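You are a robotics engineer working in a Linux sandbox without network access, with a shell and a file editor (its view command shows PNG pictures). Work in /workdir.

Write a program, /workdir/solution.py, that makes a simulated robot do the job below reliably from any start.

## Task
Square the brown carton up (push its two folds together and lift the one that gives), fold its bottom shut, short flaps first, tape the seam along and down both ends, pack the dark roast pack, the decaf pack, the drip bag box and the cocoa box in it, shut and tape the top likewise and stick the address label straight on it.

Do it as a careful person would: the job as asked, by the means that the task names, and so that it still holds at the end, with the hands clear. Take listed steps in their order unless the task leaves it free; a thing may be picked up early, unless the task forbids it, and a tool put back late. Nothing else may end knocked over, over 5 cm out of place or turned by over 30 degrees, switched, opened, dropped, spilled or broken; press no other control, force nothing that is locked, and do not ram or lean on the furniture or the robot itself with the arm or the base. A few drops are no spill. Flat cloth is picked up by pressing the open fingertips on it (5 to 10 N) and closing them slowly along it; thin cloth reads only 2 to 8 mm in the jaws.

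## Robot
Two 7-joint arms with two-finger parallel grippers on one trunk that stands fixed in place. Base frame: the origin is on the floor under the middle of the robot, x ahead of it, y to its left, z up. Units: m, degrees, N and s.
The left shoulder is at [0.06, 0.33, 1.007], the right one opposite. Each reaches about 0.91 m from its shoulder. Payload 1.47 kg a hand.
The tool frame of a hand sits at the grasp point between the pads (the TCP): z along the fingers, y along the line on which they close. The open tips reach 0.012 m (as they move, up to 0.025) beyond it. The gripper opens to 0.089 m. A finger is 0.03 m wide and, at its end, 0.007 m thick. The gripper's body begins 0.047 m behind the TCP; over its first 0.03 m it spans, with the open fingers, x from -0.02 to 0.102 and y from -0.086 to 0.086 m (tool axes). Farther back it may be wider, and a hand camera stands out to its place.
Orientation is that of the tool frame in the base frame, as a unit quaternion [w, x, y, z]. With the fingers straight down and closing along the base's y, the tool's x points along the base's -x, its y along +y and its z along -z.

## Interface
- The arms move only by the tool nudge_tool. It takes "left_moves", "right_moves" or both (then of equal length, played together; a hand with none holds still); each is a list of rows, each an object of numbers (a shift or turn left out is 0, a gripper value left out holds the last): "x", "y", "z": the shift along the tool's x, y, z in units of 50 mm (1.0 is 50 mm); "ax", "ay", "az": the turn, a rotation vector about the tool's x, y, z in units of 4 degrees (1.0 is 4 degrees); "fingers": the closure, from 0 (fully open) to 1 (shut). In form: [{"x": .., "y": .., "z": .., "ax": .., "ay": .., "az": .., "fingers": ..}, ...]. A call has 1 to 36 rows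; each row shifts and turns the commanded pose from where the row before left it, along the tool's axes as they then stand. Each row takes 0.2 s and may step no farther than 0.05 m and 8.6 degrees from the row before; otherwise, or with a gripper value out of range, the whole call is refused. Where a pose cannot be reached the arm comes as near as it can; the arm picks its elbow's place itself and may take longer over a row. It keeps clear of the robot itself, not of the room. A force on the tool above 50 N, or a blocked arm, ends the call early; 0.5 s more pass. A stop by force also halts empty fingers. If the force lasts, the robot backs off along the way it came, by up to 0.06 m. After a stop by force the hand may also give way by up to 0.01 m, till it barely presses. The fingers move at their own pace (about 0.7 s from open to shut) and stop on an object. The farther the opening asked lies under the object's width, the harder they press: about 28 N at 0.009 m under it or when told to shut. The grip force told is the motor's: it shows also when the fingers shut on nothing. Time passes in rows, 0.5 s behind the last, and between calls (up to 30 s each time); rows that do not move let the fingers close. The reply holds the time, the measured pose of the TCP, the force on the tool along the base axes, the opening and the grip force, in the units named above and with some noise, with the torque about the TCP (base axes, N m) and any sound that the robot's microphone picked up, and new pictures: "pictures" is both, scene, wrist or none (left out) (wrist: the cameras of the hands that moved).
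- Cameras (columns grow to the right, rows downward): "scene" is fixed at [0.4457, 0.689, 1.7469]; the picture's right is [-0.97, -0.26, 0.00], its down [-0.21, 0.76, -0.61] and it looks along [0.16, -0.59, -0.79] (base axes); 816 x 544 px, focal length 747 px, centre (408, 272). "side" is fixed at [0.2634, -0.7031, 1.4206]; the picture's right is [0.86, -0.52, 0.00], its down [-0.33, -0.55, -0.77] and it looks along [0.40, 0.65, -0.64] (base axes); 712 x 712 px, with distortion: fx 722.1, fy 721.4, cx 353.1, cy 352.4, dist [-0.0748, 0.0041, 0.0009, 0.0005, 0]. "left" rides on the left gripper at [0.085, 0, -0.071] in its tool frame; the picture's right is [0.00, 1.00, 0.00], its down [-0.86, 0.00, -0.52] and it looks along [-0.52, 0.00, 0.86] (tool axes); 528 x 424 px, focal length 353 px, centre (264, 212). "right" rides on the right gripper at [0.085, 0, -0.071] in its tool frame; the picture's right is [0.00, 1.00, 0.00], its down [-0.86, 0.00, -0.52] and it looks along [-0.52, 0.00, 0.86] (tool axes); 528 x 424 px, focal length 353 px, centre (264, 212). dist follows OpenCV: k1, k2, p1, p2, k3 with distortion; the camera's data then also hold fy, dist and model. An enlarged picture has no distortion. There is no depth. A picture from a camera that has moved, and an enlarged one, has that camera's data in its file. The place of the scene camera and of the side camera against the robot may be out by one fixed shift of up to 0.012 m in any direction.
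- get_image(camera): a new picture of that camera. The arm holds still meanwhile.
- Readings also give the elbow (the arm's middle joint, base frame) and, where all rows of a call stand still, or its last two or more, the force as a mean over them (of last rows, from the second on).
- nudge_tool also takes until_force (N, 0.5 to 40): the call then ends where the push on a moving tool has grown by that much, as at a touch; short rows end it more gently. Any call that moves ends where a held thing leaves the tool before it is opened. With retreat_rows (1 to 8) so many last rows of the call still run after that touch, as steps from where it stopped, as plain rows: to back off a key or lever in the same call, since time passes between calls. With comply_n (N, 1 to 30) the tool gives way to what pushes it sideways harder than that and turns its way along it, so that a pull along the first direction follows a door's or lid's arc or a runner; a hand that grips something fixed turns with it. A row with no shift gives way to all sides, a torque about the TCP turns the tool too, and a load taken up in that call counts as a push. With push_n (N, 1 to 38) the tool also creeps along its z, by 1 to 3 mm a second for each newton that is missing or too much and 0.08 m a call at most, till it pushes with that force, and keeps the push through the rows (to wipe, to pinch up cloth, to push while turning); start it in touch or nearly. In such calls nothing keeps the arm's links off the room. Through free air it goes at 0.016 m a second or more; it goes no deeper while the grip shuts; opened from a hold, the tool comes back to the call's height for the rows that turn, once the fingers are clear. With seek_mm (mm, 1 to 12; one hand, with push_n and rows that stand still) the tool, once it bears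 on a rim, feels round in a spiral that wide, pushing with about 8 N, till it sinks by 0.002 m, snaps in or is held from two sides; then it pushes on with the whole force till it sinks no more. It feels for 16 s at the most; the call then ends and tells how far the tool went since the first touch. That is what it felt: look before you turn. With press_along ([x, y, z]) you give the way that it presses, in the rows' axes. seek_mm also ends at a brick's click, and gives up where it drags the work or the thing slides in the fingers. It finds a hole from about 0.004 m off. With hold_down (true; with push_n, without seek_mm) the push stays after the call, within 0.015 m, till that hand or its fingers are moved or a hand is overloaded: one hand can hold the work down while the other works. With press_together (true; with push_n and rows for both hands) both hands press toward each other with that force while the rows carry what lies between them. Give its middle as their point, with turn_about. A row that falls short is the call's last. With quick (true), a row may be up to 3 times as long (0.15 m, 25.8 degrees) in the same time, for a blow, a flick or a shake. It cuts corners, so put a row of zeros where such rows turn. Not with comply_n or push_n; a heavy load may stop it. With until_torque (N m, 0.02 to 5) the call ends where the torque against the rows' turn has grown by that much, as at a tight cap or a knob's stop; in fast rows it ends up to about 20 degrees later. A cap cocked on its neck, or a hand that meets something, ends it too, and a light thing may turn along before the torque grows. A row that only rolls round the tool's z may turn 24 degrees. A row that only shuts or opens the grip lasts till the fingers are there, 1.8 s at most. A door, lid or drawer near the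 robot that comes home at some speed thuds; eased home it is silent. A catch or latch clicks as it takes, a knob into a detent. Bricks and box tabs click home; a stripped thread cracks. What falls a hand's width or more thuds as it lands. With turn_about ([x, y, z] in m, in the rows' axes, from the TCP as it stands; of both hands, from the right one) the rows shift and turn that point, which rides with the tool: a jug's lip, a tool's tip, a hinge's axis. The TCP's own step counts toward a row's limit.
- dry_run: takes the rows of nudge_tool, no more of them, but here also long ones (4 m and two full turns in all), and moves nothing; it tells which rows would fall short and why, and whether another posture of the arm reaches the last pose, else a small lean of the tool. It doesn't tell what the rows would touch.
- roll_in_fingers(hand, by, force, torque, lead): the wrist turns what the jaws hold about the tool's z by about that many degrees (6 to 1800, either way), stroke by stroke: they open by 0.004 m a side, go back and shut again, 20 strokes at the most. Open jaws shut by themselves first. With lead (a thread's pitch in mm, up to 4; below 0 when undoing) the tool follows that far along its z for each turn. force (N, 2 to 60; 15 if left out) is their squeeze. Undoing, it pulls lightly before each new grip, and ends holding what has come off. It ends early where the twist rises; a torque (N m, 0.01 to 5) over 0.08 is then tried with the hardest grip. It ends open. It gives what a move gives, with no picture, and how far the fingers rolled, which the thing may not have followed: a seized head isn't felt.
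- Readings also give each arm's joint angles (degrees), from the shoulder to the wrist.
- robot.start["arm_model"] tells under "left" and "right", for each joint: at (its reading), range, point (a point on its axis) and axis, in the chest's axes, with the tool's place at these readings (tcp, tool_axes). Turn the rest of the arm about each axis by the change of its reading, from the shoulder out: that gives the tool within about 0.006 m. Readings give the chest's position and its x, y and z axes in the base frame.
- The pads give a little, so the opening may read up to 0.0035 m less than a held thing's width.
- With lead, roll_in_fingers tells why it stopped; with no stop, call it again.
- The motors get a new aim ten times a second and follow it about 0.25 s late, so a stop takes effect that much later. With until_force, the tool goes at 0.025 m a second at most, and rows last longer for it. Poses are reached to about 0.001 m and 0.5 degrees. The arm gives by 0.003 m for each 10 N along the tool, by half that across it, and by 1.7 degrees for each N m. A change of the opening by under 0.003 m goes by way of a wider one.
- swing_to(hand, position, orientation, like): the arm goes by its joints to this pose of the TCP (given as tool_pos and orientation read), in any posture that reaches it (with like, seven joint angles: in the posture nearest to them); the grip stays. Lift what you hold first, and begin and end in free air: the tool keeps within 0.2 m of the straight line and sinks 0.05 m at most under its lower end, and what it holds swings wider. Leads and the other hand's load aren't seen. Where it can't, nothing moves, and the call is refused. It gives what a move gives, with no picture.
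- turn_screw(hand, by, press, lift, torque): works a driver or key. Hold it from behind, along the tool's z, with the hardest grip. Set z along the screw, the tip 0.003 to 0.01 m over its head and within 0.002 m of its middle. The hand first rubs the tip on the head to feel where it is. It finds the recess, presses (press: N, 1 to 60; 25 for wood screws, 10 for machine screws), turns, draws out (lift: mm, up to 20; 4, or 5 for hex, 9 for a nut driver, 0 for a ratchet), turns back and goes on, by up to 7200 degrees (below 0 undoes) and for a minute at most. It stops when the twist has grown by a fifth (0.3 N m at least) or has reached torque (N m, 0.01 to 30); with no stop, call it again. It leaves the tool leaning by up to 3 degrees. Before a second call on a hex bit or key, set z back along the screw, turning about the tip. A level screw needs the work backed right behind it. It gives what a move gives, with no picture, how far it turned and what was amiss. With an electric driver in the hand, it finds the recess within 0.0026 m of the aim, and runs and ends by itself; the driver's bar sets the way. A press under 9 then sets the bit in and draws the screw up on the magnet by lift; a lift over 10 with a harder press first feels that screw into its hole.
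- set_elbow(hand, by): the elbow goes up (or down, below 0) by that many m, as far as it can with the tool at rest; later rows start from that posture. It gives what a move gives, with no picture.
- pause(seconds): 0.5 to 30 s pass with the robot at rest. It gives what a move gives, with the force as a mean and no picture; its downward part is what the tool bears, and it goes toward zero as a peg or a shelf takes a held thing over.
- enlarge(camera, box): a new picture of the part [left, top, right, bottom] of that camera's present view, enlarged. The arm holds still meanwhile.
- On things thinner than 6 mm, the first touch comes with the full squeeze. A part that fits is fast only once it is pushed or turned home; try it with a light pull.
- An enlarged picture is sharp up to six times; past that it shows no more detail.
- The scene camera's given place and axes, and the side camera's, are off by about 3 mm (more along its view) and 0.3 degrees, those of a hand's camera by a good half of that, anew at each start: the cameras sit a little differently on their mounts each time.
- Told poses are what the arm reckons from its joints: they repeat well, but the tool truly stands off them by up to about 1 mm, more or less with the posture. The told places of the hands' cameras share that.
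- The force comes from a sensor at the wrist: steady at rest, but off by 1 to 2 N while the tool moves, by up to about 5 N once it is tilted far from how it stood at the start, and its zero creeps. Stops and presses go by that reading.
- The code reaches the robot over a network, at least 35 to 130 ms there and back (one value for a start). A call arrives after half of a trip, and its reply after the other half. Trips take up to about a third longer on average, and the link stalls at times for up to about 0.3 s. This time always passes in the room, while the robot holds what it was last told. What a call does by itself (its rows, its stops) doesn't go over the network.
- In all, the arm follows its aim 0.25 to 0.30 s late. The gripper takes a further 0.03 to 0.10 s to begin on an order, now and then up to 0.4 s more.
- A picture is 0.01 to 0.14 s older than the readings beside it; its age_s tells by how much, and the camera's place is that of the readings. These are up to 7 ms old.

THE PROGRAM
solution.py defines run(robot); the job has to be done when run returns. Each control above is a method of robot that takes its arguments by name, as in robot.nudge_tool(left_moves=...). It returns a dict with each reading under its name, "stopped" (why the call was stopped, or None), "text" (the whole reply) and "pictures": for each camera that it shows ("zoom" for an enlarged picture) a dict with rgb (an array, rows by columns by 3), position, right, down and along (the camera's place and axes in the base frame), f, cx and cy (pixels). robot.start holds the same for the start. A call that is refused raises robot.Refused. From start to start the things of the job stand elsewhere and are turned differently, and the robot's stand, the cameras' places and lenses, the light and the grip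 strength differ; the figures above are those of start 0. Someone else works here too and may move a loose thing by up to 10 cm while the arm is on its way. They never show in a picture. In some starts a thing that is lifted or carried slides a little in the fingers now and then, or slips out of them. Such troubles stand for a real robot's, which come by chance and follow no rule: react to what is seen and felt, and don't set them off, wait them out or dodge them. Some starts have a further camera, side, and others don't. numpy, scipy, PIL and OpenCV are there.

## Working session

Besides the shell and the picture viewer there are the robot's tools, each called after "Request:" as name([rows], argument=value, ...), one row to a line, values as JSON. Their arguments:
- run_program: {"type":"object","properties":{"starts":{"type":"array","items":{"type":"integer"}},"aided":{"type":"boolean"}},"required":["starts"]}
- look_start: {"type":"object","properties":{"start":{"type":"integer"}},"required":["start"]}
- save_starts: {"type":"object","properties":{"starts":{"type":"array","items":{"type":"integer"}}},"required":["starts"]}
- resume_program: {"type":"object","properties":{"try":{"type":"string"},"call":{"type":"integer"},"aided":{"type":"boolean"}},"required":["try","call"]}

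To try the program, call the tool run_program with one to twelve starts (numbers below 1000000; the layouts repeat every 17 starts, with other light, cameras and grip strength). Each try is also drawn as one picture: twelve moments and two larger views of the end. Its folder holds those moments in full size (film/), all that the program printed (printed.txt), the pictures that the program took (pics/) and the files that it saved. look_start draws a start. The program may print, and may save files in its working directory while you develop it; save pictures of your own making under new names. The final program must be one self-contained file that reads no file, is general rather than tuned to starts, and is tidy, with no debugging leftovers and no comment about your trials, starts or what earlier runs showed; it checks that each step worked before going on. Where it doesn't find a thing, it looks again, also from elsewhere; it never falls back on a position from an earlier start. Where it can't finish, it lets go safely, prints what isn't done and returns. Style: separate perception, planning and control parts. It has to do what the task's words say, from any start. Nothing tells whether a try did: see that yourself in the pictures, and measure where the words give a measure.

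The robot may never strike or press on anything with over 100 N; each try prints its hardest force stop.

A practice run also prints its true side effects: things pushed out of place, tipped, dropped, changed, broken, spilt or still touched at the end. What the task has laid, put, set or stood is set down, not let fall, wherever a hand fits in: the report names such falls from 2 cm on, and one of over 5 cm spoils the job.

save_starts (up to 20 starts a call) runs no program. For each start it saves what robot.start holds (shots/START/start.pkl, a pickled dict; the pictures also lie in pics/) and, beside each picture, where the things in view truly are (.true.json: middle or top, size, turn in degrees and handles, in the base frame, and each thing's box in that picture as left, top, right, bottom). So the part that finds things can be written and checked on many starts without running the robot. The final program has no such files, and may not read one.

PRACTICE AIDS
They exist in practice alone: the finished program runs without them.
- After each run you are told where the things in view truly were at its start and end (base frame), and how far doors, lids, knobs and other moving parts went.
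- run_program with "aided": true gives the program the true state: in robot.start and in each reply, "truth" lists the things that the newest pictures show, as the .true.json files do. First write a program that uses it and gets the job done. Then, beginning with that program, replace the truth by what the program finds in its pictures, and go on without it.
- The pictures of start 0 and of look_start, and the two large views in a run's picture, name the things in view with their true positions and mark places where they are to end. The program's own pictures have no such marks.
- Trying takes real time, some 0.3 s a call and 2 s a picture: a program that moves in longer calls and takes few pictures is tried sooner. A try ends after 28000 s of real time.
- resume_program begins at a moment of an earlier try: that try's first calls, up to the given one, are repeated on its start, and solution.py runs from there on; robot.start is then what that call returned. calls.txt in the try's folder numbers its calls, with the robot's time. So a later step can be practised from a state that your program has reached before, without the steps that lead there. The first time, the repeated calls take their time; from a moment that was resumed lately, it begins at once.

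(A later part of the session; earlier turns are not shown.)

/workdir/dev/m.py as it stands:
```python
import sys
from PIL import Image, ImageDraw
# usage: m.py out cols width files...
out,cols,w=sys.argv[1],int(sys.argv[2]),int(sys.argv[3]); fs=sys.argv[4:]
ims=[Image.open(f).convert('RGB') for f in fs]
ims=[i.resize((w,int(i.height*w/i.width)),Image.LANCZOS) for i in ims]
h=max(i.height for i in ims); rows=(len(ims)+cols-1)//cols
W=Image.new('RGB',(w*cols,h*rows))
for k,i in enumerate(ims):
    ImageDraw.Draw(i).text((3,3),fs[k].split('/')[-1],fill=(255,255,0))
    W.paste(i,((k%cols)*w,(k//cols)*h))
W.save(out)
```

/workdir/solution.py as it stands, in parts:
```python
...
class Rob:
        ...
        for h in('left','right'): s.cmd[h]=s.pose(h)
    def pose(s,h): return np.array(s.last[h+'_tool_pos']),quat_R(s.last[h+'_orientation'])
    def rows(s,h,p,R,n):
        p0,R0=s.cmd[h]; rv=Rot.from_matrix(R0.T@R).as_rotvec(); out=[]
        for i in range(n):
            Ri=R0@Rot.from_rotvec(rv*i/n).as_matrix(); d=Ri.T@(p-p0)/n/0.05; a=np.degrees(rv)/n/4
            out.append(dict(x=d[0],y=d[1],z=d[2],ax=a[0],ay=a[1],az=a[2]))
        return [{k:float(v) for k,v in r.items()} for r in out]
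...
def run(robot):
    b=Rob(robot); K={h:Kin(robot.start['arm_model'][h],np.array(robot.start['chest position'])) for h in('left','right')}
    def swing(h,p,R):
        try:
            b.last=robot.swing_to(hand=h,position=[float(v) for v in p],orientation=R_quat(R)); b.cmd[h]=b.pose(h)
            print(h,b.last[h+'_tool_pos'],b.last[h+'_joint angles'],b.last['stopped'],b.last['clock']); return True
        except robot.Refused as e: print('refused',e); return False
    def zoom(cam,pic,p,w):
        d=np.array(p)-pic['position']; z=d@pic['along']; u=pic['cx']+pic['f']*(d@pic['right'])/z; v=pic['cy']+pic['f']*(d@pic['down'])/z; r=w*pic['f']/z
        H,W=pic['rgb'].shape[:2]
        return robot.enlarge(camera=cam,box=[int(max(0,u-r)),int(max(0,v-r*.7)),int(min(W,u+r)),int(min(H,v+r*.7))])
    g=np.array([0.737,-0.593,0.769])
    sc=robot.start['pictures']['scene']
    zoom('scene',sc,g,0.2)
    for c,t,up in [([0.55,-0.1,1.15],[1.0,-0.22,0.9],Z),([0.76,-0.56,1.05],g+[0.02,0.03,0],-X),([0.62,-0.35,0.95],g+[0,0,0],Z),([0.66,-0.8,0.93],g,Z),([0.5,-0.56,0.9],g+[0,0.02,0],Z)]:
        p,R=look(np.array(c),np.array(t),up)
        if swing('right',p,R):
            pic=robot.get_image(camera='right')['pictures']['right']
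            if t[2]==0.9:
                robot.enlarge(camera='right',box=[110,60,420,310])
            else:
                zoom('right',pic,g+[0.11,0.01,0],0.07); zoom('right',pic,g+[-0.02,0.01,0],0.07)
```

Request:
run_program(starts=[0])

```text
start 0: the program crashed; ended at 13 s after 13 calls; force stops 0; side effects: parcel back bottom is still touched; picture: runs/003_start0/film.png
truly, at the start (base frame, m): brown carton middle [0.651, -0.057, 0.742], turned -100.0 degrees; dark roast pack middle [0.549, 0.25, 0.762], turned -173.0 degrees; brown carton inside top [0.602, -0.049, 0.838], turned -100.0 degrees; decaf pack middle [0.603, -0.402, 0.762], turned -12.0 degrees; drip bag box middle [0.665, 0.134, 0.76], turned -173.0 degrees; cocoa box middle [0.793, -0.38, 0.761], turned -6.0 degrees; address label middle [0.654, 0.247, 0.815], turned -86.0 degrees; brown carton back bottom flap middle [0.517, -0.227, 0.752], turned to 0.0 degrees (shut 90.0, open 0.0); brown carton right bottom flap middle [0.519, -0.243, 0.745], turned to -0.0 degrees (shut 90.0, open 0.0); brown carton back wall middle [0.62, -0.245, 0.752], turned to 178.0 degrees (shut 90.0, open 0.0); brown carton front bottom flap middle [0.549, -0.04, 0.742], turned to 0.0 degrees (shut 90.0, open 0.0); brown carton right wall middle [0.617, -0.26, 0.745], turned to 2.0 degrees (shut 90.0, open 0.0); brown carton left bottom flap middle [0.555, -0.026, 0.749], turned to 0.0 degrees (shut 90.0, open 0.0); brown carton left wall middle [0.653, -0.042, 0.749], turned to 2.0 degrees (shut 90.0, open 0.0)
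truly, at the end (base frame, m): brown carton middle [0.652, -0.06, 0.746], turned -99.0 degrees; dark roast pack middle [0.549, 0.25, 0.762], turned -173.0 degrees; brown carton inside top [0.603, -0.055, 0.842], turned -99.0 degrees; decaf pack middle [0.536, -0.464, 0.762], turned -43.0 degrees; drip bag box middle [0.665, 0.134, 0.76], turned -173.0 degrees; cocoa box middle [0.793, -0.38, 0.761], turned -6.0 degrees; address label middle [0.654, 0.247, 0.815], turned -86.0 degrees; red tape gun middle [0.737, -0.593, 0.769], turned 11.0 degrees; brown carton right top flap middle [0.717, -0.279, 0.742], turned to 0.1 degrees (shut 90.0, open 0.0); brown carton right wall middle [0.619, -0.263, 0.742], turned to 2.0 degrees (shut 90.0, open 0.0); brown carton back top flap middle [0.723, -0.265, 0.749], turned to 0.0 degrees (shut 90.0, open 0.0); brown carton back wall middle [0.621, -0.248, 0.75], turned to 178.0 degrees (shut 90.0, open 0.0); brown carton right bottom flap middle [0.52, -0.246, 0.742], turned to -0.0 degrees (shut 90.0, open 0.0); brown carton back bottom flap middle [0.519, -0.231, 0.749], turned to 0.4 degrees (shut 90.0, open 0.0); brown carton front top flap middle [0.755, -0.077, 0.746], turned to -0.0 degrees (shut 90.0, open 0.0)
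truly, parts that move: brown carton back bottom flap turns from 90 (shut) to 0 (open) degrees: 0 at the start, 0 to 0.6 on the way, 0.4 at the end; brown carton right bottom flap turns from 90 (shut) to 0 (open) degrees: -0 at the start, -0.2 to -0 on the way, -0 at the end; brown carton back wall turns from 90 (shut) to 0 (open) degrees: 178 at the start, 178 to 178 on the way, 178 at the end; brown carton front bottom flap turns from 90 (shut) to 0 (open) degrees: 0 at the start, 0 to 0 on the way, 0 at the end; brown carton right wall turns from 90 (shut) to 0 (open) degrees: 2 at the start, 2 to 2 on the way, 2 at the end; brown carton left bottom flap turns from 90 (shut) to 0 (open) degrees: 0 at the start, 0 to 0 on the way, 0 at the end; brown carton left wall turns from 90 (shut) to 0 (open) degrees: 2 at the start, 2 to 2 on the way, 2 at the end; brown carton left top flap turns from 90 (shut) to 0 (open) degrees: 0 at the start, 0 to 0 on the way, 0 at the end
right [0.6233, -0.1192, 1.0691] [34.5, 5.9, 2.0, 127.4, -121.1, 65.5, 141.3] None 6.5
refused it found no way there; nothing moved
right [0.6499, -0.4094, 0.8618] [17.7, 40.1, -2.7, 110.0, -96.8, 81.1, 150.5] None 9.1
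refused it found no way there; nothing moved
right [0.6393, -0.4861, 0.8488] [23.7, 48.8, -19.1, 117.7, -115.5, 84.7, 73.3] stopped (right hand): the arm was blocked (hand on something outside); the commanded pose is now the measured one 12.4
Traceback (most recent call last):
  File "solution.py", line 104, in run
    zoom('right',pic,g+[0.11,0.01,0],0.07); zoom('right',pic,g+[-0.02,0.01,0],0.07)
    ~~~~^^^^^^^^^^^^^^^^^^^^^^^^^^^^^^^^^^
  File "solution.py", line 93, in zoom
    return robot.enlarge(camera=cam,box=[int(max(0,u-r)),int(max(0,v-r*.7)),int(min(W,u+r)),int(min(H,v+r*.7))])
           ~~~~~~~~~~~~~^^^^^^^^^^^^^^^^^^^^^^^^^^^^^^^^^^^^^^^^^^^^^^^^^^^^^^^^^^^^^^^^^^^^^^^^^^^^^^^^^^^^^^^^
Refused: -2 is not a number from 0 to 424
```

```bash
cd /workdir; ls runs/003_start0/pics/*.png; python3 dev/m.py v/a.png 3 600 $(ls runs/003_start0/pics/*.png | grep -v 000_)
```

```text
runs/003_start0/pics/000_left.png
runs/003_start0/pics/000_right.png
runs/003_start0/pics/000_scene.png
runs/003_start0/pics/000_side.png
runs/003_start0/pics/001_zoom.png
runs/003_start0/pics/004_right.png
runs/003_start0/pics/005_zoom.png
runs/003_start0/pics/008_right.png
runs/003_start0/pics/009_zoom.png
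runs/003_start0/pics/010_zoom.png
runs/003_start0/pics/014_right.png
```

View /workdir/v/a.png

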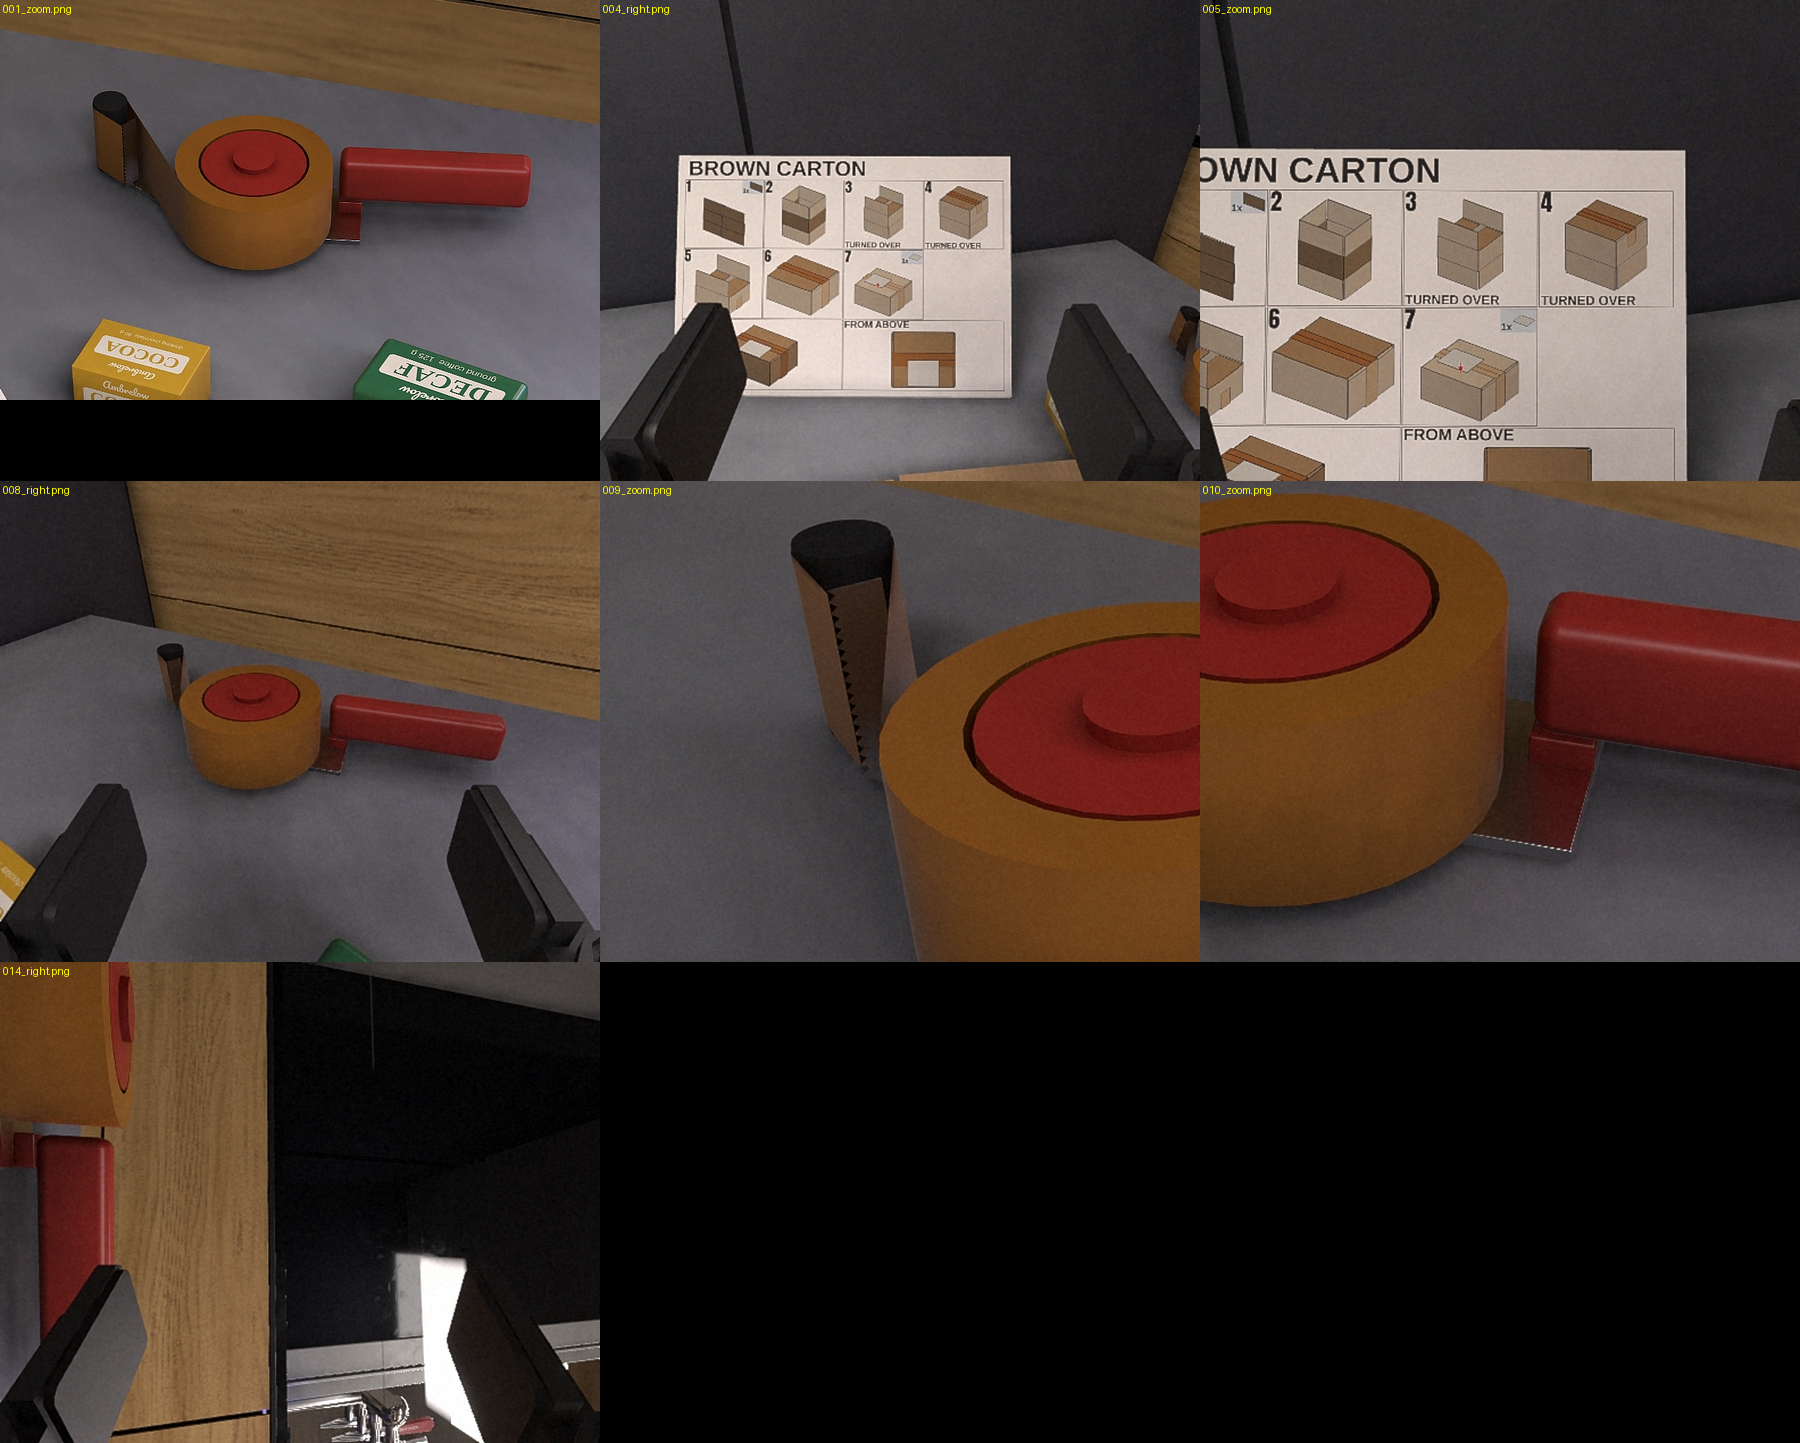

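```bash
cd /workdir/dev; cat > base.py <<'E'
import math, time, json
import numpy as np
import cv2
from scipy.spatial.transform import Rotation as Rot
np.set_printoptions(precision=4,suppress=True,linewidth=200)
def unit(v):
    v=np.asarray(v,float); return v/np.linalg.norm(v)
def frame(z,y=None,x=None):
    z=unit(z)
    if y is not None:
        y=np.asarray(y,float); y=unit(y-z*(y@z)); x=np.cross(y,z)
    else:
        x=np.asarray(x,float); x=unit(x-z*(x@z)); y=np.cross(z,x)
    return np.column_stack([x,y,z])
def quat_R(q): return Rot.from_quat([q[1],q[2],q[3],q[0]]).as_matrix()
def R_quat(R):
    q=Rot.from_matrix(R).as_quat(); return [float(q[3]),float(q[0]),float(q[1]),float(q[2])]
def rot(axis,deg): return Rot.from_rotvec(unit(axis)*math.radians(deg)).as_matrix()
def ang(A,B): return math.degrees(Rot.from_matrix(A.T@B).magnitude())
def cs(a): return math.cos(math.radians(a))
def sn(a): return math.sin(math.radians(a))
X,Y,Z=np.eye(3)
DOWN=frame(-Z,y=Y)
HANDS=('left','right')
def look(c,t,up=Z):
    a=unit(np.array(t)-c); d=-unit(up-a*(a@up)); r=np.cross(d,a)
    C=np.column_stack([r,d,a]); T=np.array([[0,1,0],[-.855,0,-.519],[-.519,0,.855]]).T
    R=Rot.from_matrix(C@T.T).as_matrix()
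    return np.array(c)-R@np.array([.085,0,-.071]),R
class Rob:
    def __init__(s,robot):
        s.r=robot; s.last=robot.start; s.cmd={h:s.pose(h) for h in HANDS}; s.T={}; s.note(robot.start); s.t0=time.time()
    def note(s,r):
        for t in r.get('truth',[]): s.T[t['name'].replace('brown carton ','')]=dict(t,clock=r.get('clock'))
    def pose(s,h): return np.array(s.last[h+'_tool_pos']),quat_R(s.last[h+'_orientation'])
    def sync(s,h=None):
        for k in ([h] if h else HANDS): s.cmd[k]=s.pose(k)
    def F(s,h): return np.array(s.last[h+'_wrist_force'])
    def path(s,step=0.03,turn=7,f=None,say=True,**kw):
        """left=[(p,R),..], right=[...] equal length"""
        P={h:[s.cmd[h]]+[(np.array(p,float),R) for p,R in kw.pop(h)] for h in HANDS if h in kw}
        m=len(next(iter(P.values()))); rows={h:[] for h in P}; ends={h:[] for h in P}
        for k in range(1,m):
            n=max(1,*[max(math.ceil(np.linalg.norm(P[h][k][0]-P[h][k-1][0])/step-1e-6),math.ceil(ang(P[h][k][1],P[h][k-1][1])/turn-1e-6)) for h in P])
            for h in P:
                (p0,R0),(p,R)=P[h][k-1],P[h][k]; rv=Rot.from_matrix(R0.T@R).as_rotvec()
                for i in range(n):
                    Ri=R0@Rot.from_rotvec(rv*i/n).as_matrix(); d=Ri.T@(p-p0)/n/0.05; a=np.degrees(rv)/n/4
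                    rows[h].append(dict(zip(('x','y','z','ax','ay','az'),map(float,[*d,*a]))))
                    ends[h].append((p0+(p-p0)*(i+1)/n,R0@Rot.from_rotvec(rv*(i+1)/n).as_matrix()))
        for h in P:
            if f and h in f: rows[h][0]['fingers']=float(f[h])
        N=len(rows[h]); pics=kw.pop('pictures',None)
        for i in range(0,N,36):
            a=dict(kw)
            if pics and i+36>=N: a['pictures']=pics
            s.last=s.r.nudge_tool(**{h+'_moves':rows[h][i:i+36] for h in P},**a); s.note(s.last)
            for h in P: s.cmd[h]=ends[h][min(N,i+36)-1]
            odd=[k for k in s.last if 'reach' in k or 'sound' in k or 'heard' in k]
            for k in odd: print('  !!',k,s.last[k])
            if s.last['stopped']: print('  !! stopped',s.last['stopped'])
            if s.last['stopped'] or any('reach' in k for k in odd):
                for h in P: s.sync(h)
                break
        if say: s.say(list(P))
        return s.last
    def say(s,hs=HANDS):
        print('t%.1f/%.0f '%(s.last['clock'],time.time()-s.t0)+' | '.join('%s %s e%s %.1f F%s w%.4f q%s'%(h[0],s.pose(h)[0],np.round((s.pose(h)[0]-s.cmd[h][0])*1000,1),ang(s.pose(h)[1],s.cmd[h][1]),s.F(h),s.last[h+'_width'],np.round(s.last[h+'_joint angles']).astype(int)) for h in hs))
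    def go(s,h,p,R=None,f=None,**kw):
        return s.path(**{h:[(p,s.cmd[h][1] if R is None else R)]},f=None if f is None else {h:f},**kw)
    def by(s,h,d,**kw): return s.go(h,s.cmd[h][0]+np.array(d),**kw)
    def grip(s,h,f): 
        s.last=s.r.nudge_tool(**{h+'_moves':[dict(fingers=float(f))]}); s.note(s.last); s.say([h])
    def swing(s,h,p,R,like=None):
        kw={} if like is None else dict(like=[float(v) for v in like])
        s.last=s.r.swing_to(hand=h,position=[float(v) for v in p],orientation=R_quat(R),**kw); s.cmd[h]=(np.array(p,float),R)
        if s.last['stopped']: print('  !! stopped',s.last['stopped']); s.sync(h)
        s.say([h])
    def see(s,cam='scene'):
        r=s.r.get_image(camera=cam); s.note(r); return r
    def zoom(s,cam,p,w,pic=None):
        pic=pic or s.r.start['pictures'][cam]
        d=np.array(p)-pic['position']; z=d@pic['along']; u=pic['cx']+pic['f']*(d@pic['right'])/z; v=pic['cy']+pic['f']*(d@pic['down'])/z; r=w*pic['f']/z
        H,W=pic['rgb'].shape[:2]
        r=s.r.enlarge(camera=cam,box=[int(max(0,u-r)),int(max(0,v-r*H/W)),int(min(W,u+r)),int(min(H,v+r*H/W))]); s.note(r); return r
    def carton(s):
        c=s.T['brown carton']; now=max(t['clock'] or 0 for t in s.T.values())
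        print('   carton',c['centre'],c['yaw'],c['tilt'],c['clock'],{n.replace(' flap',''):t['now'] for n,t in s.T.items() if 'now' in t and t['clock']==now})
E
cat > e3.py <<'E'
def run(robot):
    b=Rob(robot); c=b.T['brown carton']; u=np.array([cs(c['yaw']),sn(c['yaw']),0]); v=np.cross(Z,u)
    c0=np.array(c['centre']); c0[2]=0.74; A=c0-0.11*u; B=c0+0.11*u; C=B+0.19*u
    RL=frame(-Z,y=-u); RR=frame(-Z,y=-u)
    b.path(left=[(A-0.03*u+0.15*Z,RL)],right=[(C+0.03*u+0.15*Z,RR)],f=dict(left=1,right=1))
    b.path(left=[(A-0.03*u+0.04*Z,RL)],right=[(C+0.03*u+0.04*Z,RR)],pictures='both')
    b.carton()
    for h in HANDS:
        b.by(h,[0,0,-0.04],step=0.002,until_force=3); print(b.last['text'] if h=='left' else ''); b.by(h,[0,0,0.002])
    zl,zr=b.cmd['left'][0][2]-0.74,b.cmd['right'][0][2]-0.74
    for g in (0.014,0.010,0.007,0.005):
        b.path(left=[(A-g*u+zl*Z,RL)],right=[(C+g*u+zr*Z,RR)],step=0.003); b.carton()
    b.see(); b.carton()
    for a in (5,10,20,40,60,80,90):
        b.path(right=[(B+(0.19*cs(a)+0.005)*u+(zr+0.19*sn(a)-0.005*sn(a))*Z,RR)],step=0.006,pictures='scene'); b.say(['left']); b.carton()
    b.by('right',0.1*u,step=0.006,pictures='scene'); b.carton()
    robot.pause(seconds=10); b.see(); b.carton()
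E
cat base.py kin.py e3.py > ../solution.py
```

```text
(no output)
```

Request:
run_program(starts=[7], aided=true)

```text
start 7: the program ran to its end; ended at 48 s after 21 calls; force stops 1, the hardest at 51 N; side effects: none; picture: runs/004_start7/film.png
truly, at the start (base frame, m): brown carton middle [0.655, 0.1, 0.742], turned -90.0 degrees; dark roast pack middle [0.588, 0.28, 0.762], turned -95.0 degrees; brown carton inside top [0.605, 0.099, 0.838], turned -90.0 degrees; decaf pack middle [0.587, -0.27, 0.762], turned -26.0 degrees; drip bag box middle [0.876, 0.254, 0.76], turned -134.0 degrees; cocoa box middle [0.754, -0.317, 0.761], turned -1.0 degrees; address label middle [0.636, 0.43, 0.815], turned -94.0 degrees; brown carton back bottom flap middle [0.551, -0.091, 0.752], turned to 0.0 degrees (shut 90.0, open 0.0); brown carton right bottom flap middle [0.555, -0.106, 0.745], turned to -0.0 degrees (shut 90.0, open 0.0); brown carton back wall middle [0.655, -0.09, 0.752], turned to 178.0 degrees (shut 90.0, open 0.0); brown carton right wall middle [0.655, -0.106, 0.745], turned to 2.0 degrees (shut 90.0, open 0.0); brown carton front bottom flap middle [0.551, 0.099, 0.742], turned to 0.0 degrees (shut 90.0, open 0.0); brown carton left bottom flap middle [0.555, 0.114, 0.749], turned to 0.0 degrees (shut 90.0, open 0.0); brown carton left wall middle [0.654, 0.115, 0.749], turned to 2.0 degrees (shut 90.0, open 0.0); brown carton back top flap middle [0.759, -0.09, 0.752], turned to 0.0 degrees (shut 90.0, open 0.0); brown carton right top flap middle [0.755, -0.105, 0.745], turned to -0.0 degrees (shut 90.0, open 0.0)
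truly, at the end (base frame, m): brown carton middle [0.663, 0.125, 0.742], turned -88.0 degrees; dark roast pack middle [0.587, 0.291, 0.762], turned -90.0 degrees; brown carton inside top [0.613, 0.123, 0.839], turned -88.0 degrees; decaf pack middle [0.587, -0.27, 0.762], turned -26.0 degrees; drip bag box middle [0.876, 0.254, 0.76], turned -134.0 degrees; cocoa box middle [0.754, -0.317, 0.761], turned -1.0 degrees; address label middle [0.636, 0.43, 0.815], turned -94.0 degrees; brown carton left wall middle [0.662, 0.14, 0.749], turned to 2.0 degrees (shut 90.0, open 0.0); brown carton left top flap middle [0.762, 0.143, 0.749], turned to 0.4 degrees (shut 90.0, open 0.0); brown carton left bottom flap middle [0.563, 0.137, 0.749], turned to 0.4 degrees (shut 90.0, open 0.0); brown carton front top flap middle [0.767, 0.128, 0.742], turned to -0.1 degrees (shut 90.0, open 0.0); brown carton front bottom flap middle [0.559, 0.122, 0.742], turned to -0.1 degrees (shut 90.0, open 0.0); label feeder middle [0.664, 0.429, 0.777], turned -94.0 degrees; brown carton back wall middle [0.669, -0.065, 0.753], turned to 178.0 degrees (shut 90.0, open 0.0); brown carton right wall middle [0.669, -0.08, 0.745], turned to 2.0 degrees (shut 90.0, open 0.0); brown carton back bottom flap middle [0.565, -0.068, 0.752], turned to 0.6 degrees (shut 90.0, open 0.0)
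truly, parts that move: brown carton back bottom flap turns from 90 (shut) to 0 (open) degrees: 0 at the start, 0 to 0.6 on the way, 0.6 at the end; brown carton right bottom flap turns from 90 (shut) to 0 (open) degrees: -0 at the start, -0 to -0 on the way, -0 at the end; brown carton back wall turns from 90 (shut) to 0 (open) degrees: 178 at the start, 177.9 to 178 on the way, 178 at the end; brown carton right wall turns from 90 (shut) to 0 (open) degrees: 2 at the start, 2 to 2.1 on the way, 2 at the end; brown carton front bottom flap turns from 90 (shut) to 0 (open) degrees: 0 at the start, -0.1 to 0 on the way, -0.1 at the end; brown carton left bottom flap turns from 90 (shut) to 0 (open) degrees: 0 at the start, 0 to 0.4 on the way, 0.4 at the end; brown carton left wall turns from 90 (shut) to 0 (open) degrees: 2 at the start, 2 to 2.1 on the way, 2 at the end; brown carton back top flap turns from 90 (shut) to 0 (open) degrees: 0 at the start, 0 to 0 on the way, 0 at the end
tom': 0.0, 'left wall': 2.0, 'right top': -0.0, 'left top': 0.0, 'front top': 0.0}
t24.2/47 r [ 0.6588 -0.1788  0.8887] e[  3.8 -18.3   3.3] 1.7 F[ -0.1 -19.5   5.6] w0.0000 q[  12   33    3   85   -4   63 -162]
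t24.2/47 l [0.657  0.2286 0.7657] e[ 2.  13.6 -0.4] 1.2 F[-0.6 15.9  3.4] w0.0000 q[ 153  -54 -131   91  -48   58 -142]
   carton [0.657, 0.117, 0.774] -90.0 17 24.2 {'right bottom': -0.0, 'back wall': 177.9, 'right wall': 2.1, 'front bottom': 0.0, 'left bottom': 0.0, 'left wall': 2.1, 'right top': -0.0, 'left top': 0.0, 'front top': 0.0}
t27.0/54 r [ 0.6648 -0.1451  0.9406] e[  9.8 -35.1  13.9] 3.1 F[  0.4 -38.7  17.7] w0.0000 q[  15   34    4   74   -5   72 -158]
t27.0/54 l [0.6587 0.2403 0.7669] e[ 3.7 25.3  0.8] 2.5 F[-1.5 28.8  6.6] w0.0000 q[ 152  -54 -131   90  -48   59 -142]
   carton [0.661, 0.134, 0.788] -89.0 25 27.0 {'right bottom': -0.0, 'back wall': 178.0, 'right wall': 2.1, 'front bottom': 0.0, 'left bottom': 0.0, 'left wall': 2.1, 'right top': -0.0, 'left top': 0.0, 'front top': 0.0}
  !! stopped stopped in row 5 (right hand): the force on the tool passed its limit at 51 N (the readings are from after the stop); the commanded pose is now the measured one
t28.4/58 r [ 0.6689 -0.136   0.9501] e[0. 0. 0.] 0.0 F[ 0.1 -0.3 -0.1] w0.0000 q[  16   35    4   71   -6   74 -156]
t28.4/58 l [0.6597 0.2458 0.7675] e[ 4.7 30.8  1.4] 3.3 F[-0.4  1.7  2. ] w0.0000 q[ 152  -54 -131   90  -49   60 -142]
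   carton [0.662, 0.14, 0.791] -88.0 26 28.4 {'right bottom': -0.0, 'back wall': 178.0, 'right wall': 2.1, 'front bottom': 0.0, 'left bottom': 0.0, 'left wall': 2.1, 'right top': -0.0, 'left top': 0.0, 'front top': 0.0}
t33.2/66 r [ 0.6547 -0.0147  0.9516] e[-0.3  0.3  0.1] 0.4 F[0.2 0.2 0. ] w0.0000 q[  24   46    8   52   -6   82 -150]
t33.2/66 l [0.6595 0.244  0.7664] e[ 4.5 29.   0.3] 2.9 F[0.1 0.1 0.1] w0.0000 q[ 152  -54 -131   90  -49   59 -142]
   carton [0.663, 0.125, 0.742] -88.0 0 33.2 {'back bottom': 0.6, 'back wall': 178.0, 'right wall': 2.0, 'front bottom': -0.1, 'left bottom': 0.4, 'left wall': 2.0, 'left top': 0.4, 'front top': -0.1}
t37.2/72 r [ 0.6548 -0.1153  0.952 ] e[-0.2 -0.3  0.5] 0.3 F[0.  0.  0.3] w0.0000 q[  14   34    8   73   -4   74 -158]
   carton [0.663, 0.125, 0.742] -88.0 0 37.2 {'back bottom': 0.6, 'back wall': 178.0, 'right wall': 2.0, 'front bottom': -0.1, 'left bottom': 0.4, 'left wall': 2.0, 'left top': 0.4, 'front top': -0.1}
   carton [0.663, 0.125, 0.742] -88.0 0 None {'right bottom': -0.0, 'right top': -0.0}
```

```bash
cd /workdir; d=$(ls -d runs/* | tail -1); cat $d/printed.txt | cut -c1-260
```

```text
t3.4/4 l [0.6552 0.2411 0.8911] e[0.2 1.1 1.1] 0.2 F[0.2 0.1 0.1] w0.0000 q[ 147  -44 -123   88  -38   70 -149] | r [ 0.6546 -0.2301  0.8893] e[-0.4 -0.1 -0.7] 0.2 F[0.  0.  0.1] w0.0000 q[  15   30   -7   90    4   61 -173]
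t5.0/8 l [0.6547 0.2405 0.781 ] e[-0.3  0.5  1. ] 0.3 F[ 0.3  0.1 -0.1] w0.0000 q[ 150  -52 -130   92  -45   58 -146] | r [ 0.655  -0.23    0.7791] e[ 0.   0.  -0.9] 0.3 F[-0.2  0.  -0.3] w0.0000 q[  11   39   -2   94    1   47 -171]
   carton [0.655, 0.1, 0.742] -90.0 0 5.0 {'back bottom': 0.0, 'right bottom': -0.0, 'back wall': 178.0, 'right wall': 2.0, 'left bottom': 0.0, 'left wall': 2.0, 'back top': 0.0, 'left top': 0.0, 'front top': 0.0}
  !! stopped stopped in row 11 (left hand): the force on the tool changed by as much as was asked; the commanded pose now lies on the row's line, as far along as the tool got
t7.8/12 l [0.6548 0.2412 0.7641] e[0. 0. 0.] 0.0 F[ 0.  -0.2  0.3] w0.0000 q[ 150  -54 -130   92  -47   57 -145]
clock: 7.8
left_tool_pos: [0.6548, 0.2412, 0.7641]
left_orientation: [-0.001, 0.001, 1.0, 0.0]
left_wrist_force: [0.0, -0.2, 0.3]
left_wrist_torque: [0.02, 0.01, 0.0]
left_width: 0.0
left_finger_force: 17.1
left_joint angles: [150.5, -53.7, -130.5, 91.9, -46.8, 57.2, -144.8]
left_elbow: [0.303, 0.4221, 1.1529]
right_tool_pos: [0.6553, -0.2299, 0.7796]
right_orientation: [-0.001, 0.0, 1.0, -0.001]
right_wrist_force: [-0.1, 0.0, 0.3]
right_wrist_torque: [-0.01, -0.02, -0.01]
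right_width: 0.0
right_finger_force: 17.2
right_joint angles: [10.9, 38.7, -1.6, 94.2, 1.2, 47.2, -171.2]
right_elbow: [0.281, -0.289, 1.2031]
left joints allow a turn about the tool's z of: [40.0, -330.0]
chest position: [-0.0, 0.0, 1.0071]
chest axes: [[1.0, 0.0, 0.0], [0.0, 1.0, 0.0], [0.0, 0.0, 1.0]]
stopped in row 11 (left hand): the force on the tool changed by as much as was asked; the commanded pose now lies on the row's line, as far along as the tool got
t9.4/14 l [0.6544 0.2405 0.7651] e[-0.4 -0.7 -1. ] 0.0 F[-0.3  0.  -0.2] w0.0000 q[ 150  -54 -130   92  -47   57 -145]
  !! stopped stopped in row 9 (right hand): the force on the tool changed by as much as was asked; the commanded pose now lies on the row's line, as far along as the tool got
t11.8/17 r [ 0.6553 -0.23    0.7645] e[0. 0. 0.] 0.0 F[ 0.  -0.1  0.2] w0.0000 q[   8   40    2   94   -2   46 -169]

t12.6/19 r [ 0.6556 -0.2296  0.7665] e[0.3 0.4 0. ] 0.0 F[ 0.  -0.1  0.2] w0.0000 q[   8   40    2   94   -2   46 -169]
t14.4/22 l [0.6547 0.2232 0.7649] e[-0.3 -0.8 -1.2] 0.3 F[0.3 0.  0. ] w0.0000 q[ 152  -54 -130   91  -47   58 -143] | r [ 0.6544 -0.2135  0.7665] e[-0.6  0.5  0. ] 0.2 F[-0.2  0.  -0.1] w0.0000 q[   9   40    2   94   -2   46 -168]
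   carton [0.655, 0.1, 0.742] -90.0 0 14.4 {'back bottom': 0.0, 'right bottom': -0.0, 'back wall': 178.0, 'right wall': 2.0, 'left bottom': 0.0, 'left wall': 2.0, 'back top': 0.0, 'left top': 0.0, 'front top': 0.0}
t15.4/23 l [0.655  0.2195 0.7651] e[ 0.  -0.5 -1. ] 0.2 F[0.1 0.3 0.3] w0.0000 q[ 153  -54 -130   91  -47   58 -143] | r [ 0.6543 -0.2099  0.7666] e[-0.7  0.1  0.1] 0.3 F[-0.2 -0.3  0.2] w0.0000 q[  10   41    2   93   -2   46 -167]
   carton [0.655, 0.103, 0.742] -90.0 0 15.4 {'back bottom': 0.0, 'right bottom': -0.0, 'back wall': 178.0, 'right wall': 2.0, 'front bottom': 0.0, 'left bottom': 0.0, 'left wall': 2.0, 'left top': 0.0, 'front top': 0.0}
t16.2/25 l [0.6549 0.219  0.7651] e[-0.1  2.  -1. ] 0.3 F[0.  3.4 0.6] w0.0000 q[ 153  -54 -130   91  -47   58 -142] | r [ 0.6552 -0.2097  0.7667] e[ 0.2 -2.7  0.2] 0.4 F[-0.7 -3.6  0.8] w0.0000 q[  10   41    2   93   -2   46 -167]
   carton [0.655, 0.103, 0.742] -90.0 0 16.2 {'back bottom': 0.0, 'right bottom': -0.0, 'back wall': 178.0, 'right wall': 2.0, 'front bottom': 0.0, 'left bottom': 0.0, 'left wall': 2.0, 'left top': 0.0, 'front top': 0.0}
t17.0/26 l [0.6555 0.2188 0.7652] e[ 0.5  3.8 -0.9] 0.4 F[-0.1  5.3  1.1] w0.0000 q[ 153  -54 -130   90  -47   58 -142] | r [ 0.6549 -0.2095  0.7668] e[-0.1 -4.5  0.3] 0.4 F[-0.2 -5.4  0.8] w0.0000 q[  10   41    2   93   -2   46 -167]
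   carton [0.655, 0.103, 0.742] -90.0 0 17.0 {'back bottom': 0.0, 'right bottom': -0.0, 'back wall': 178.0, 'right wall': 2.0, 'front bottom': 0.0, 'left bottom': 0.0, 'left wall': 2.0, 'left top': 0.0, 'front top': 0.0}
   carton [0.655, 0.103, 0.742] -90.0 0 None {'back bottom': 0.0}
t18.3/32 r [ 0.6546 -0.2089  0.7818] e[-0.4 -4.6 -0.8] 0.5 F[ 0.1 -4.8 -0.6] w0.0000 q[  10   39    2   93   -2   48 -167]
t18.3/32 l [0.6556 0.2188 0.7652] e[ 0.6  3.8 -0.9] 0.4 F[-0.1  5.2  1. ] w0.0000 q[ 153  -54 -130   90  -47   58 -142]
   carton [0.655, 0.103, 0.746] -90.0 2 18.3 {'right bottom': -0.0, 'back wall': 178.0, 'right wall': 2.0, 'front bottom': 0.0, 'left bottom': 0.0, 'left wall': 2.0, 'right top': -0.0, 'left top': 0.0, 'front top': 0.0}
t19.5/36 r [ 0.655  -0.2075  0.7978] e[ 0.  -5.4 -0.8] 0.6 F[ 0.  -5.2  0. ] w0.0000 q[  10   38    2   92   -2   50 -166]
t19.5/36 l [0.6557 0.219  0.7652] e[ 0.7  4.  -0.9] 0.4 F[0.  5.5 1.3] w0.0000 q[ 153  -54 -130   90  -48   58 -142]
   carton [0.655, 0.103, 0.75] -90.0 4 19.5 {'right bottom': -0.0, 'back wall': 178.0, 'right wall': 2.0, 'front bottom': 0.0, 'left bottom': 0.0, 'left wall': 2.0, 'right top': -0.0, 'left top': 0.0, 'front top': 0.0}
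t21.4/40 r [ 0.6553 -0.202   0.8296] e[ 0.3 -8.5 -0.2] 0.8 F[ 0.2 -8.9  0.8] w0.0000 q[  10   35    3   91   -3   54 -166]
t21.4/40 l [0.6554 0.2204 0.7653] e[ 0.4  5.4 -0.8] 0.6 F[0.2 6.8 1.3] w0.0000 q[ 153  -54 -130   91  -48   58 -142]
   carton [0.655, 0.106, 0.759] -90.0 9 21.4 {'right bottom': -0.0, 'back wall': 178.0, 'right wall': 2.0, 'front bottom': 0.0, 'left bottom': 0.0, 'left wall': 2.0, 'right top': -0.0, 'left top': 0.0, 'front top': 0.0}
t24.2/47 r [ 0.6588 -0.1788  0.8887] e[  3.8 -18.3   3.3] 1.7 F[ -0.1 -19.5   5.6] w0.0000 q[  12   33    3   85   -4   63 -162]
t24.2/47 l [0.657  0.2286 0.7657] e[ 2.  13.6 -0.4] 1.2 F[-0.6 15.9  3.4] w0.0000 q[ 153  -54 -131   91  -48   58 -142]
   carton [0.657, 0.117, 0.774] -90.0 17 24.2 {'right bottom': -0.0, 'back wall': 177.9, 'right wall': 2.1, 'front bottom': 0.0, 'left bottom': 0.0, 'left wall': 2.1, 'right top': -0.0, 'left top': 0.0, 'front top': 0.0}
t27.0/54 r [ 0.6648 -0.1451  0.9406] e[  9.8 -35.1  13.9] 3.1 F[  0.4 -38.7  17.7] w0.0000 q[  15   34    4   74   -5   72 -158]
t27.0/54 l [0.6587 0.2403 0.7669] e[ 3.7 25.3  0.8] 2.5 F[-1.5 28.8  6.6] w0.0000 q[ 152  -54 -131   90  -48   59 -142]
   carton [0.661, 0.134, 0.788] -89.0 25 27.0 {'right bottom': -0.0, 'back wall': 178.0, 'right wall': 2.1, 'front bottom': 0.0, 'left bottom': 0.0, 'left wall': 2.1, 'right top': -0.0, 'left top': 0.0, 'front top': 0.0}
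  !! stopped stopped in row 5 (right hand): the force on the tool passed its limit at 51 N (the readings are from after the stop); the commanded pose is now the measured one
t28.4/58 r [ 0.6689 -0.136   0.9501] e[0. 0. 0.] 0.0 F[ 0.1 -0.3 -0.1] w0.0000 q[  16   35    4   71   -6   74 -156]
t28.4/58 l [0.6597 0.2458 0.7675] e[ 4.7 30.8  1.4] 3.3 F[-0.4  1.7  2. ] w0.0000 q[ 152  -54 -131   90  -49   60 -142]
   carton [0.662, 0.14, 0.791] -88.0 26 28.4 {'right bottom': -0.0, 'back wall': 178.0, 'right wall': 2.1, 'front bottom': 0.0, 'left bottom': 0.0, 'left wall': 2.1, 'right top': -0.0, 'left top': 0.0, 'front top': 0.0}
t33.2/66 r [ 0.6547 -0.0147  0.9516] e[-0.3  0.3  0.1] 0.4 F[0.2 0.2 0. ] w0.0000 q[  24   46    8   52   -6   82 -150]
t33.2/66 l [0.6595 0.244  0.7664] e[ 4.5 29.   0.3] 2.9 F[0.1 0.1 0.1] w0.0000 q[ 152  -54 -131   90  -49   59 -142]
   carton [0.663, 0.125, 0.742] -88.0 0 33.2 {'back bottom': 0.6, 'back wall': 178.0, 'right wall': 2.0, 'front bottom': -0.1, 'left bottom': 0.4, 'left wall': 2.0, 'left top': 0.4, 'front top': -0.1}
t37.2/72 r [ 0.6548 -0.1153  0.952 ] e[-0.2 -0.3  0.5] 0.3 F[0.  0.  0.3] w0.0000 q[  14   34    8   73   -4   74 -158]
   carton [0.663, 0.125, 0.742] -88.0 0 37.2 {'back bottom': 0.6, 'back wall': 178.0, 'right wall': 2.0, 'front bottom': -0.1, 'left bottom': 0.4, 'left wall': 2.0, 'left top': 0.4, 'front top': -0.1}
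   carton [0.663, 0.125, 0.742] -88.0 0 None {'right bottom': -0.0, 'right top': -0.0}
```

```bash
cd /workdir/dev; cat > e3.py <<'E'
def run(robot):
    b=Rob(robot); c=b.T['brown carton']; u=np.array([cs(c['yaw']),sn(c['yaw']),0]); v=np.cross(Z,u)
    c0=np.array(c['centre']); c0[2]=0.74; A=c0-0.11*u; B=c0+0.11*u; C=B+0.19*u
    RL=frame(-Z,y=-u); RR=frame(-Z,y=-u)
    b.path(left=[(A-0.03*u+0.15*Z,RL)],right=[(C+0.03*u+0.15*Z,RR)],f=dict(left=1,right=1),say=False)
    b.path(left=[(A-0.022*u+0.026*Z,RL)],right=[(C+0.022*u+0.026*Z,RR)],pictures='scene',say=False)
    b.zoom('scene',C,0.08); b.see()
    for g in (0.008,0.002,-0.004,-0.010,-0.014,-0.018,-0.021,-0.024):
        b.path(left=[(A-g*u+0.026*Z,RL)],right=[(C+g*u+0.026*Z,RR)],step=0.003); b.carton()
        if b.last['stopped']: break
    b.see(); b.carton()
    b.zoom('scene',C,0.08)
E
cat base.py kin.py e3.py > ../solution.py
```

```text
(no output)
```

Request:
run_program(starts=[7], aided=true)

```text
start 7: the program ran to its end; ended at 13 s after 14 calls; force stops 0; side effects: parcel is still touched; parcel left is still touched; parcel back is still touched; picture: runs/005_start7/film.png
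truly, at the start (base frame, m): brown carton middle [0.655, 0.1, 0.742], turned -90.0 degrees; dark roast pack middle [0.588, 0.28, 0.762], turned -95.0 degrees; brown carton inside top [0.605, 0.099, 0.838], turned -90.0 degrees; decaf pack middle [0.587, -0.27, 0.762], turned -26.0 degrees; drip bag box middle [0.876, 0.254, 0.76], turned -134.0 degrees; cocoa box middle [0.754, -0.317, 0.761], turned -1.0 degrees; address label middle [0.636, 0.43, 0.815], turned -94.0 degrees; brown carton back bottom flap middle [0.551, -0.091, 0.752], turned to 0.0 degrees (shut 90.0, open 0.0); brown carton right bottom flap middle [0.555, -0.106, 0.745], turned to -0.0 degrees (shut 90.0, open 0.0); brown carton back wall middle [0.655, -0.09, 0.752], turned to 178.0 degrees (shut 90.0, open 0.0); brown carton right wall middle [0.655, -0.106, 0.745], turned to 2.0 degrees (shut 90.0, open 0.0); brown carton front bottom flap middle [0.551, 0.099, 0.742], turned to 0.0 degrees (shut 90.0, open 0.0); brown carton left bottom flap middle [0.555, 0.114, 0.749], turned to 0.0 degrees (shut 90.0, open 0.0); brown carton left wall middle [0.654, 0.115, 0.749], turned to 2.0 degrees (shut 90.0, open 0.0); brown carton back top flap middle [0.759, -0.09, 0.752], turned to 0.0 degrees (shut 90.0, open 0.0); brown carton right top flap middle [0.755, -0.105, 0.745], turned to -0.0 degrees (shut 90.0, open 0.0)
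truly, at the end (base frame, m): brown carton middle [0.659, 0.104, 0.742], turned -90.0 degrees; dark roast pack middle [0.588, 0.28, 0.762], turned -95.0 degrees; brown carton inside top [0.61, 0.104, 0.838], turned -90.0 degrees; decaf pack middle [0.587, -0.27, 0.762], turned -26.0 degrees; drip bag box middle [0.876, 0.254, 0.76], turned -134.0 degrees; cocoa box middle [0.754, -0.317, 0.761], turned -1.0 degrees; address label middle [0.636, 0.43, 0.815], turned -94.0 degrees; brown carton left wall middle [0.659, 0.119, 0.749], turned to 2.0 degrees (shut 90.0, open 0.0); brown carton right wall middle [0.659, -0.102, 0.745], turned to 2.0 degrees (shut 90.0, open 0.0); brown carton back wall middle [0.659, -0.086, 0.752], turned to 178.0 degrees (shut 90.0, open 0.0); brown carton left top flap middle [0.759, 0.119, 0.749], turned to 0.0 degrees (shut 90.0, open 0.0); brown carton left bottom flap middle [0.559, 0.119, 0.749], turned to 0.0 degrees (shut 90.0, open 0.0); brown carton right bottom flap middle [0.559, -0.101, 0.745], turned to -0.0 degrees (shut 90.0, open 0.0); brown carton right top flap middle [0.759, -0.102, 0.745], turned to -0.0 degrees (shut 90.0, open 0.0); brown carton front top flap middle [0.763, 0.103, 0.742], turned to 0.0 degrees (shut 90.0, open 0.0); brown carton front bottom flap middle [0.555, 0.104, 0.742], turned to 0.0 degrees (shut 90.0, open 0.0)
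truly, parts that move: brown carton back bottom flap turns from 90 (shut) to 0 (open) degrees: 0 at the start, 0 to 0 on the way, 0 at the end; brown carton right bottom flap turns from 90 (shut) to 0 (open) degrees: -0 at the start, -0 to -0 on the way, -0 at the end; brown carton back wall turns from 90 (shut) to 0 (open) degrees: 178 at the start, 178 to 178 on the way, 178 at the end; brown carton right wall turns from 90 (shut) to 0 (open) degrees: 2 at the start, 2 to 2 on the way, 2 at the end; brown carton front bottom flap turns from 90 (shut) to 0 (open) degrees: 0 at the start, 0 to 0 on the way, 0 at the end; brown carton left bottom flap turns from 90 (shut) to 0 (open) degrees: 0 at the start, 0 to 0 on the way, 0 at the end; brown carton left wall turns from 90 (shut) to 0 (open) degrees: 2 at the start, 2 to 2 on the way, 2 at the end; brown carton back top flap turns from 90 (shut) to 0 (open) degrees: 0 at the start, 0 to 0 on the way, 0 at the end
t bottom': 0.0, 'left bottom': 0.0, 'left wall': 2.0, 'back top': 0.0, 'right top': -0.0, 'left top': 0.0, 'front top': 0.0}
t9.1/17 l [0.6571 0.2183 0.7661] e[ 2.1 18.3  0.1] 1.7 F[-0.8 20.1  4.1] w0.0000 q[ 154  -54 -131   90  -48   59 -141] | r [ 0.6569 -0.2089  0.7657] e[  1.9 -18.9  -0.3] 1.4 F[ -1.3 -20.3   2.5] w0.0000 q[  14   41   -2   92    0   47 -167]
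   carton [0.657, 0.104, 0.742] -90.0 0 9.1 {'back bottom': 0.0, 'back wall': 178.0, 'front bottom': 0.0, 'left bottom': 0.0, 'left wall': 2.0, 'back top': 0.0, 'right top': -0.0, 'left top': 0.0, 'front top': 0.0}
t10.1/19 l [0.6576 0.2179 0.7662] e[ 2.6 21.9  0.2] 2.2 F[-1.3 24.9  4.7] w0.0000 q[ 155  -54 -131   90  -48   59 -141] | r [ 0.6575 -0.2089  0.7657] e[  2.5 -22.9  -0.3] 1.8 F[ -1.4 -25.    2.8] w0.0000 q[  14   42   -2   92    0   47 -167]
   carton [0.658, 0.104, 0.742] -90.0 0 10.1 {'back bottom': 0.0, 'back wall': 178.0, 'front bottom': 0.0, 'left bottom': 0.0, 'left wall': 2.0, 'back top': 0.0, 'right top': -0.0, 'left top': 0.0, 'front top': 0.0}
t11.1/21 l [0.6587 0.2177 0.7662] e[ 3.7 25.7  0.2] 2.4 F[-1.7 28.5  5.5] w0.0000 q[ 155  -54 -131   89  -48   59 -141] | r [ 0.6578 -0.2089  0.7658] e[  2.8 -26.9  -0.2] 2.1 F[ -1.6 -28.3   3.4] w0.0000 q[  14   42   -2   92    0   47 -167]
   carton [0.658, 0.104, 0.742] -90.0 0 11.1 {'back bottom': 0.0, 'back wall': 178.0, 'front bottom': 0.0, 'left bottom': 0.0, 'left wall': 2.0, 'back top': 0.0, 'right top': -0.0, 'left top': 0.0, 'front top': 0.0}
t11.9/23 l [0.6595 0.2167 0.7667] e[ 4.5 27.7  0.7] 2.6 F[-1.9 31.4  6.4] w0.0000 q[ 155  -54 -131   89  -48   60 -140] | r [ 0.6582 -0.2089  0.7659] e[  3.2 -29.9  -0.1] 2.2 F[ -1.1 -31.8   3.6] w0.0000 q[  14   42   -2   91    0   48 -166]
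   carton [0.659, 0.104, 0.742] -90.0 0 11.9 {'back bottom': 0.0, 'back wall': 178.0, 'front bottom': 0.0, 'left bottom': 0.0, 'left wall': 2.0, 'back top': 0.0, 'right top': -0.0, 'left top': 0.0, 'front top': 0.0}
t12.8/25 l [0.6596 0.2162 0.7668] e[ 4.6 30.2  0.8] 3.0 F[-2.8 33.9  7.6] w0.0000 q[ 156  -54 -132   88  -48   60 -140] | r [ 0.6585 -0.2088  0.7659] e[  3.5 -32.8  -0.1] 2.5 F[ -2.  -34.1   4. ] w0.0000 q[  14   42   -2   91    0   48 -166]
   carton [0.659, 0.104, 0.742] -90.0 0 12.8 {'back bottom': 0.0, 'back wall': 178.0, 'front bottom': 0.0, 'left bottom': 0.0, 'left wall': 2.0, 'back top': 0.0, 'right top': -0.0, 'left top': 0.0, 'front top': 0.0}
   carton [0.659, 0.104, 0.742] -90.0 0 None {'right bottom': -0.0, 'right wall': 2.0}
```

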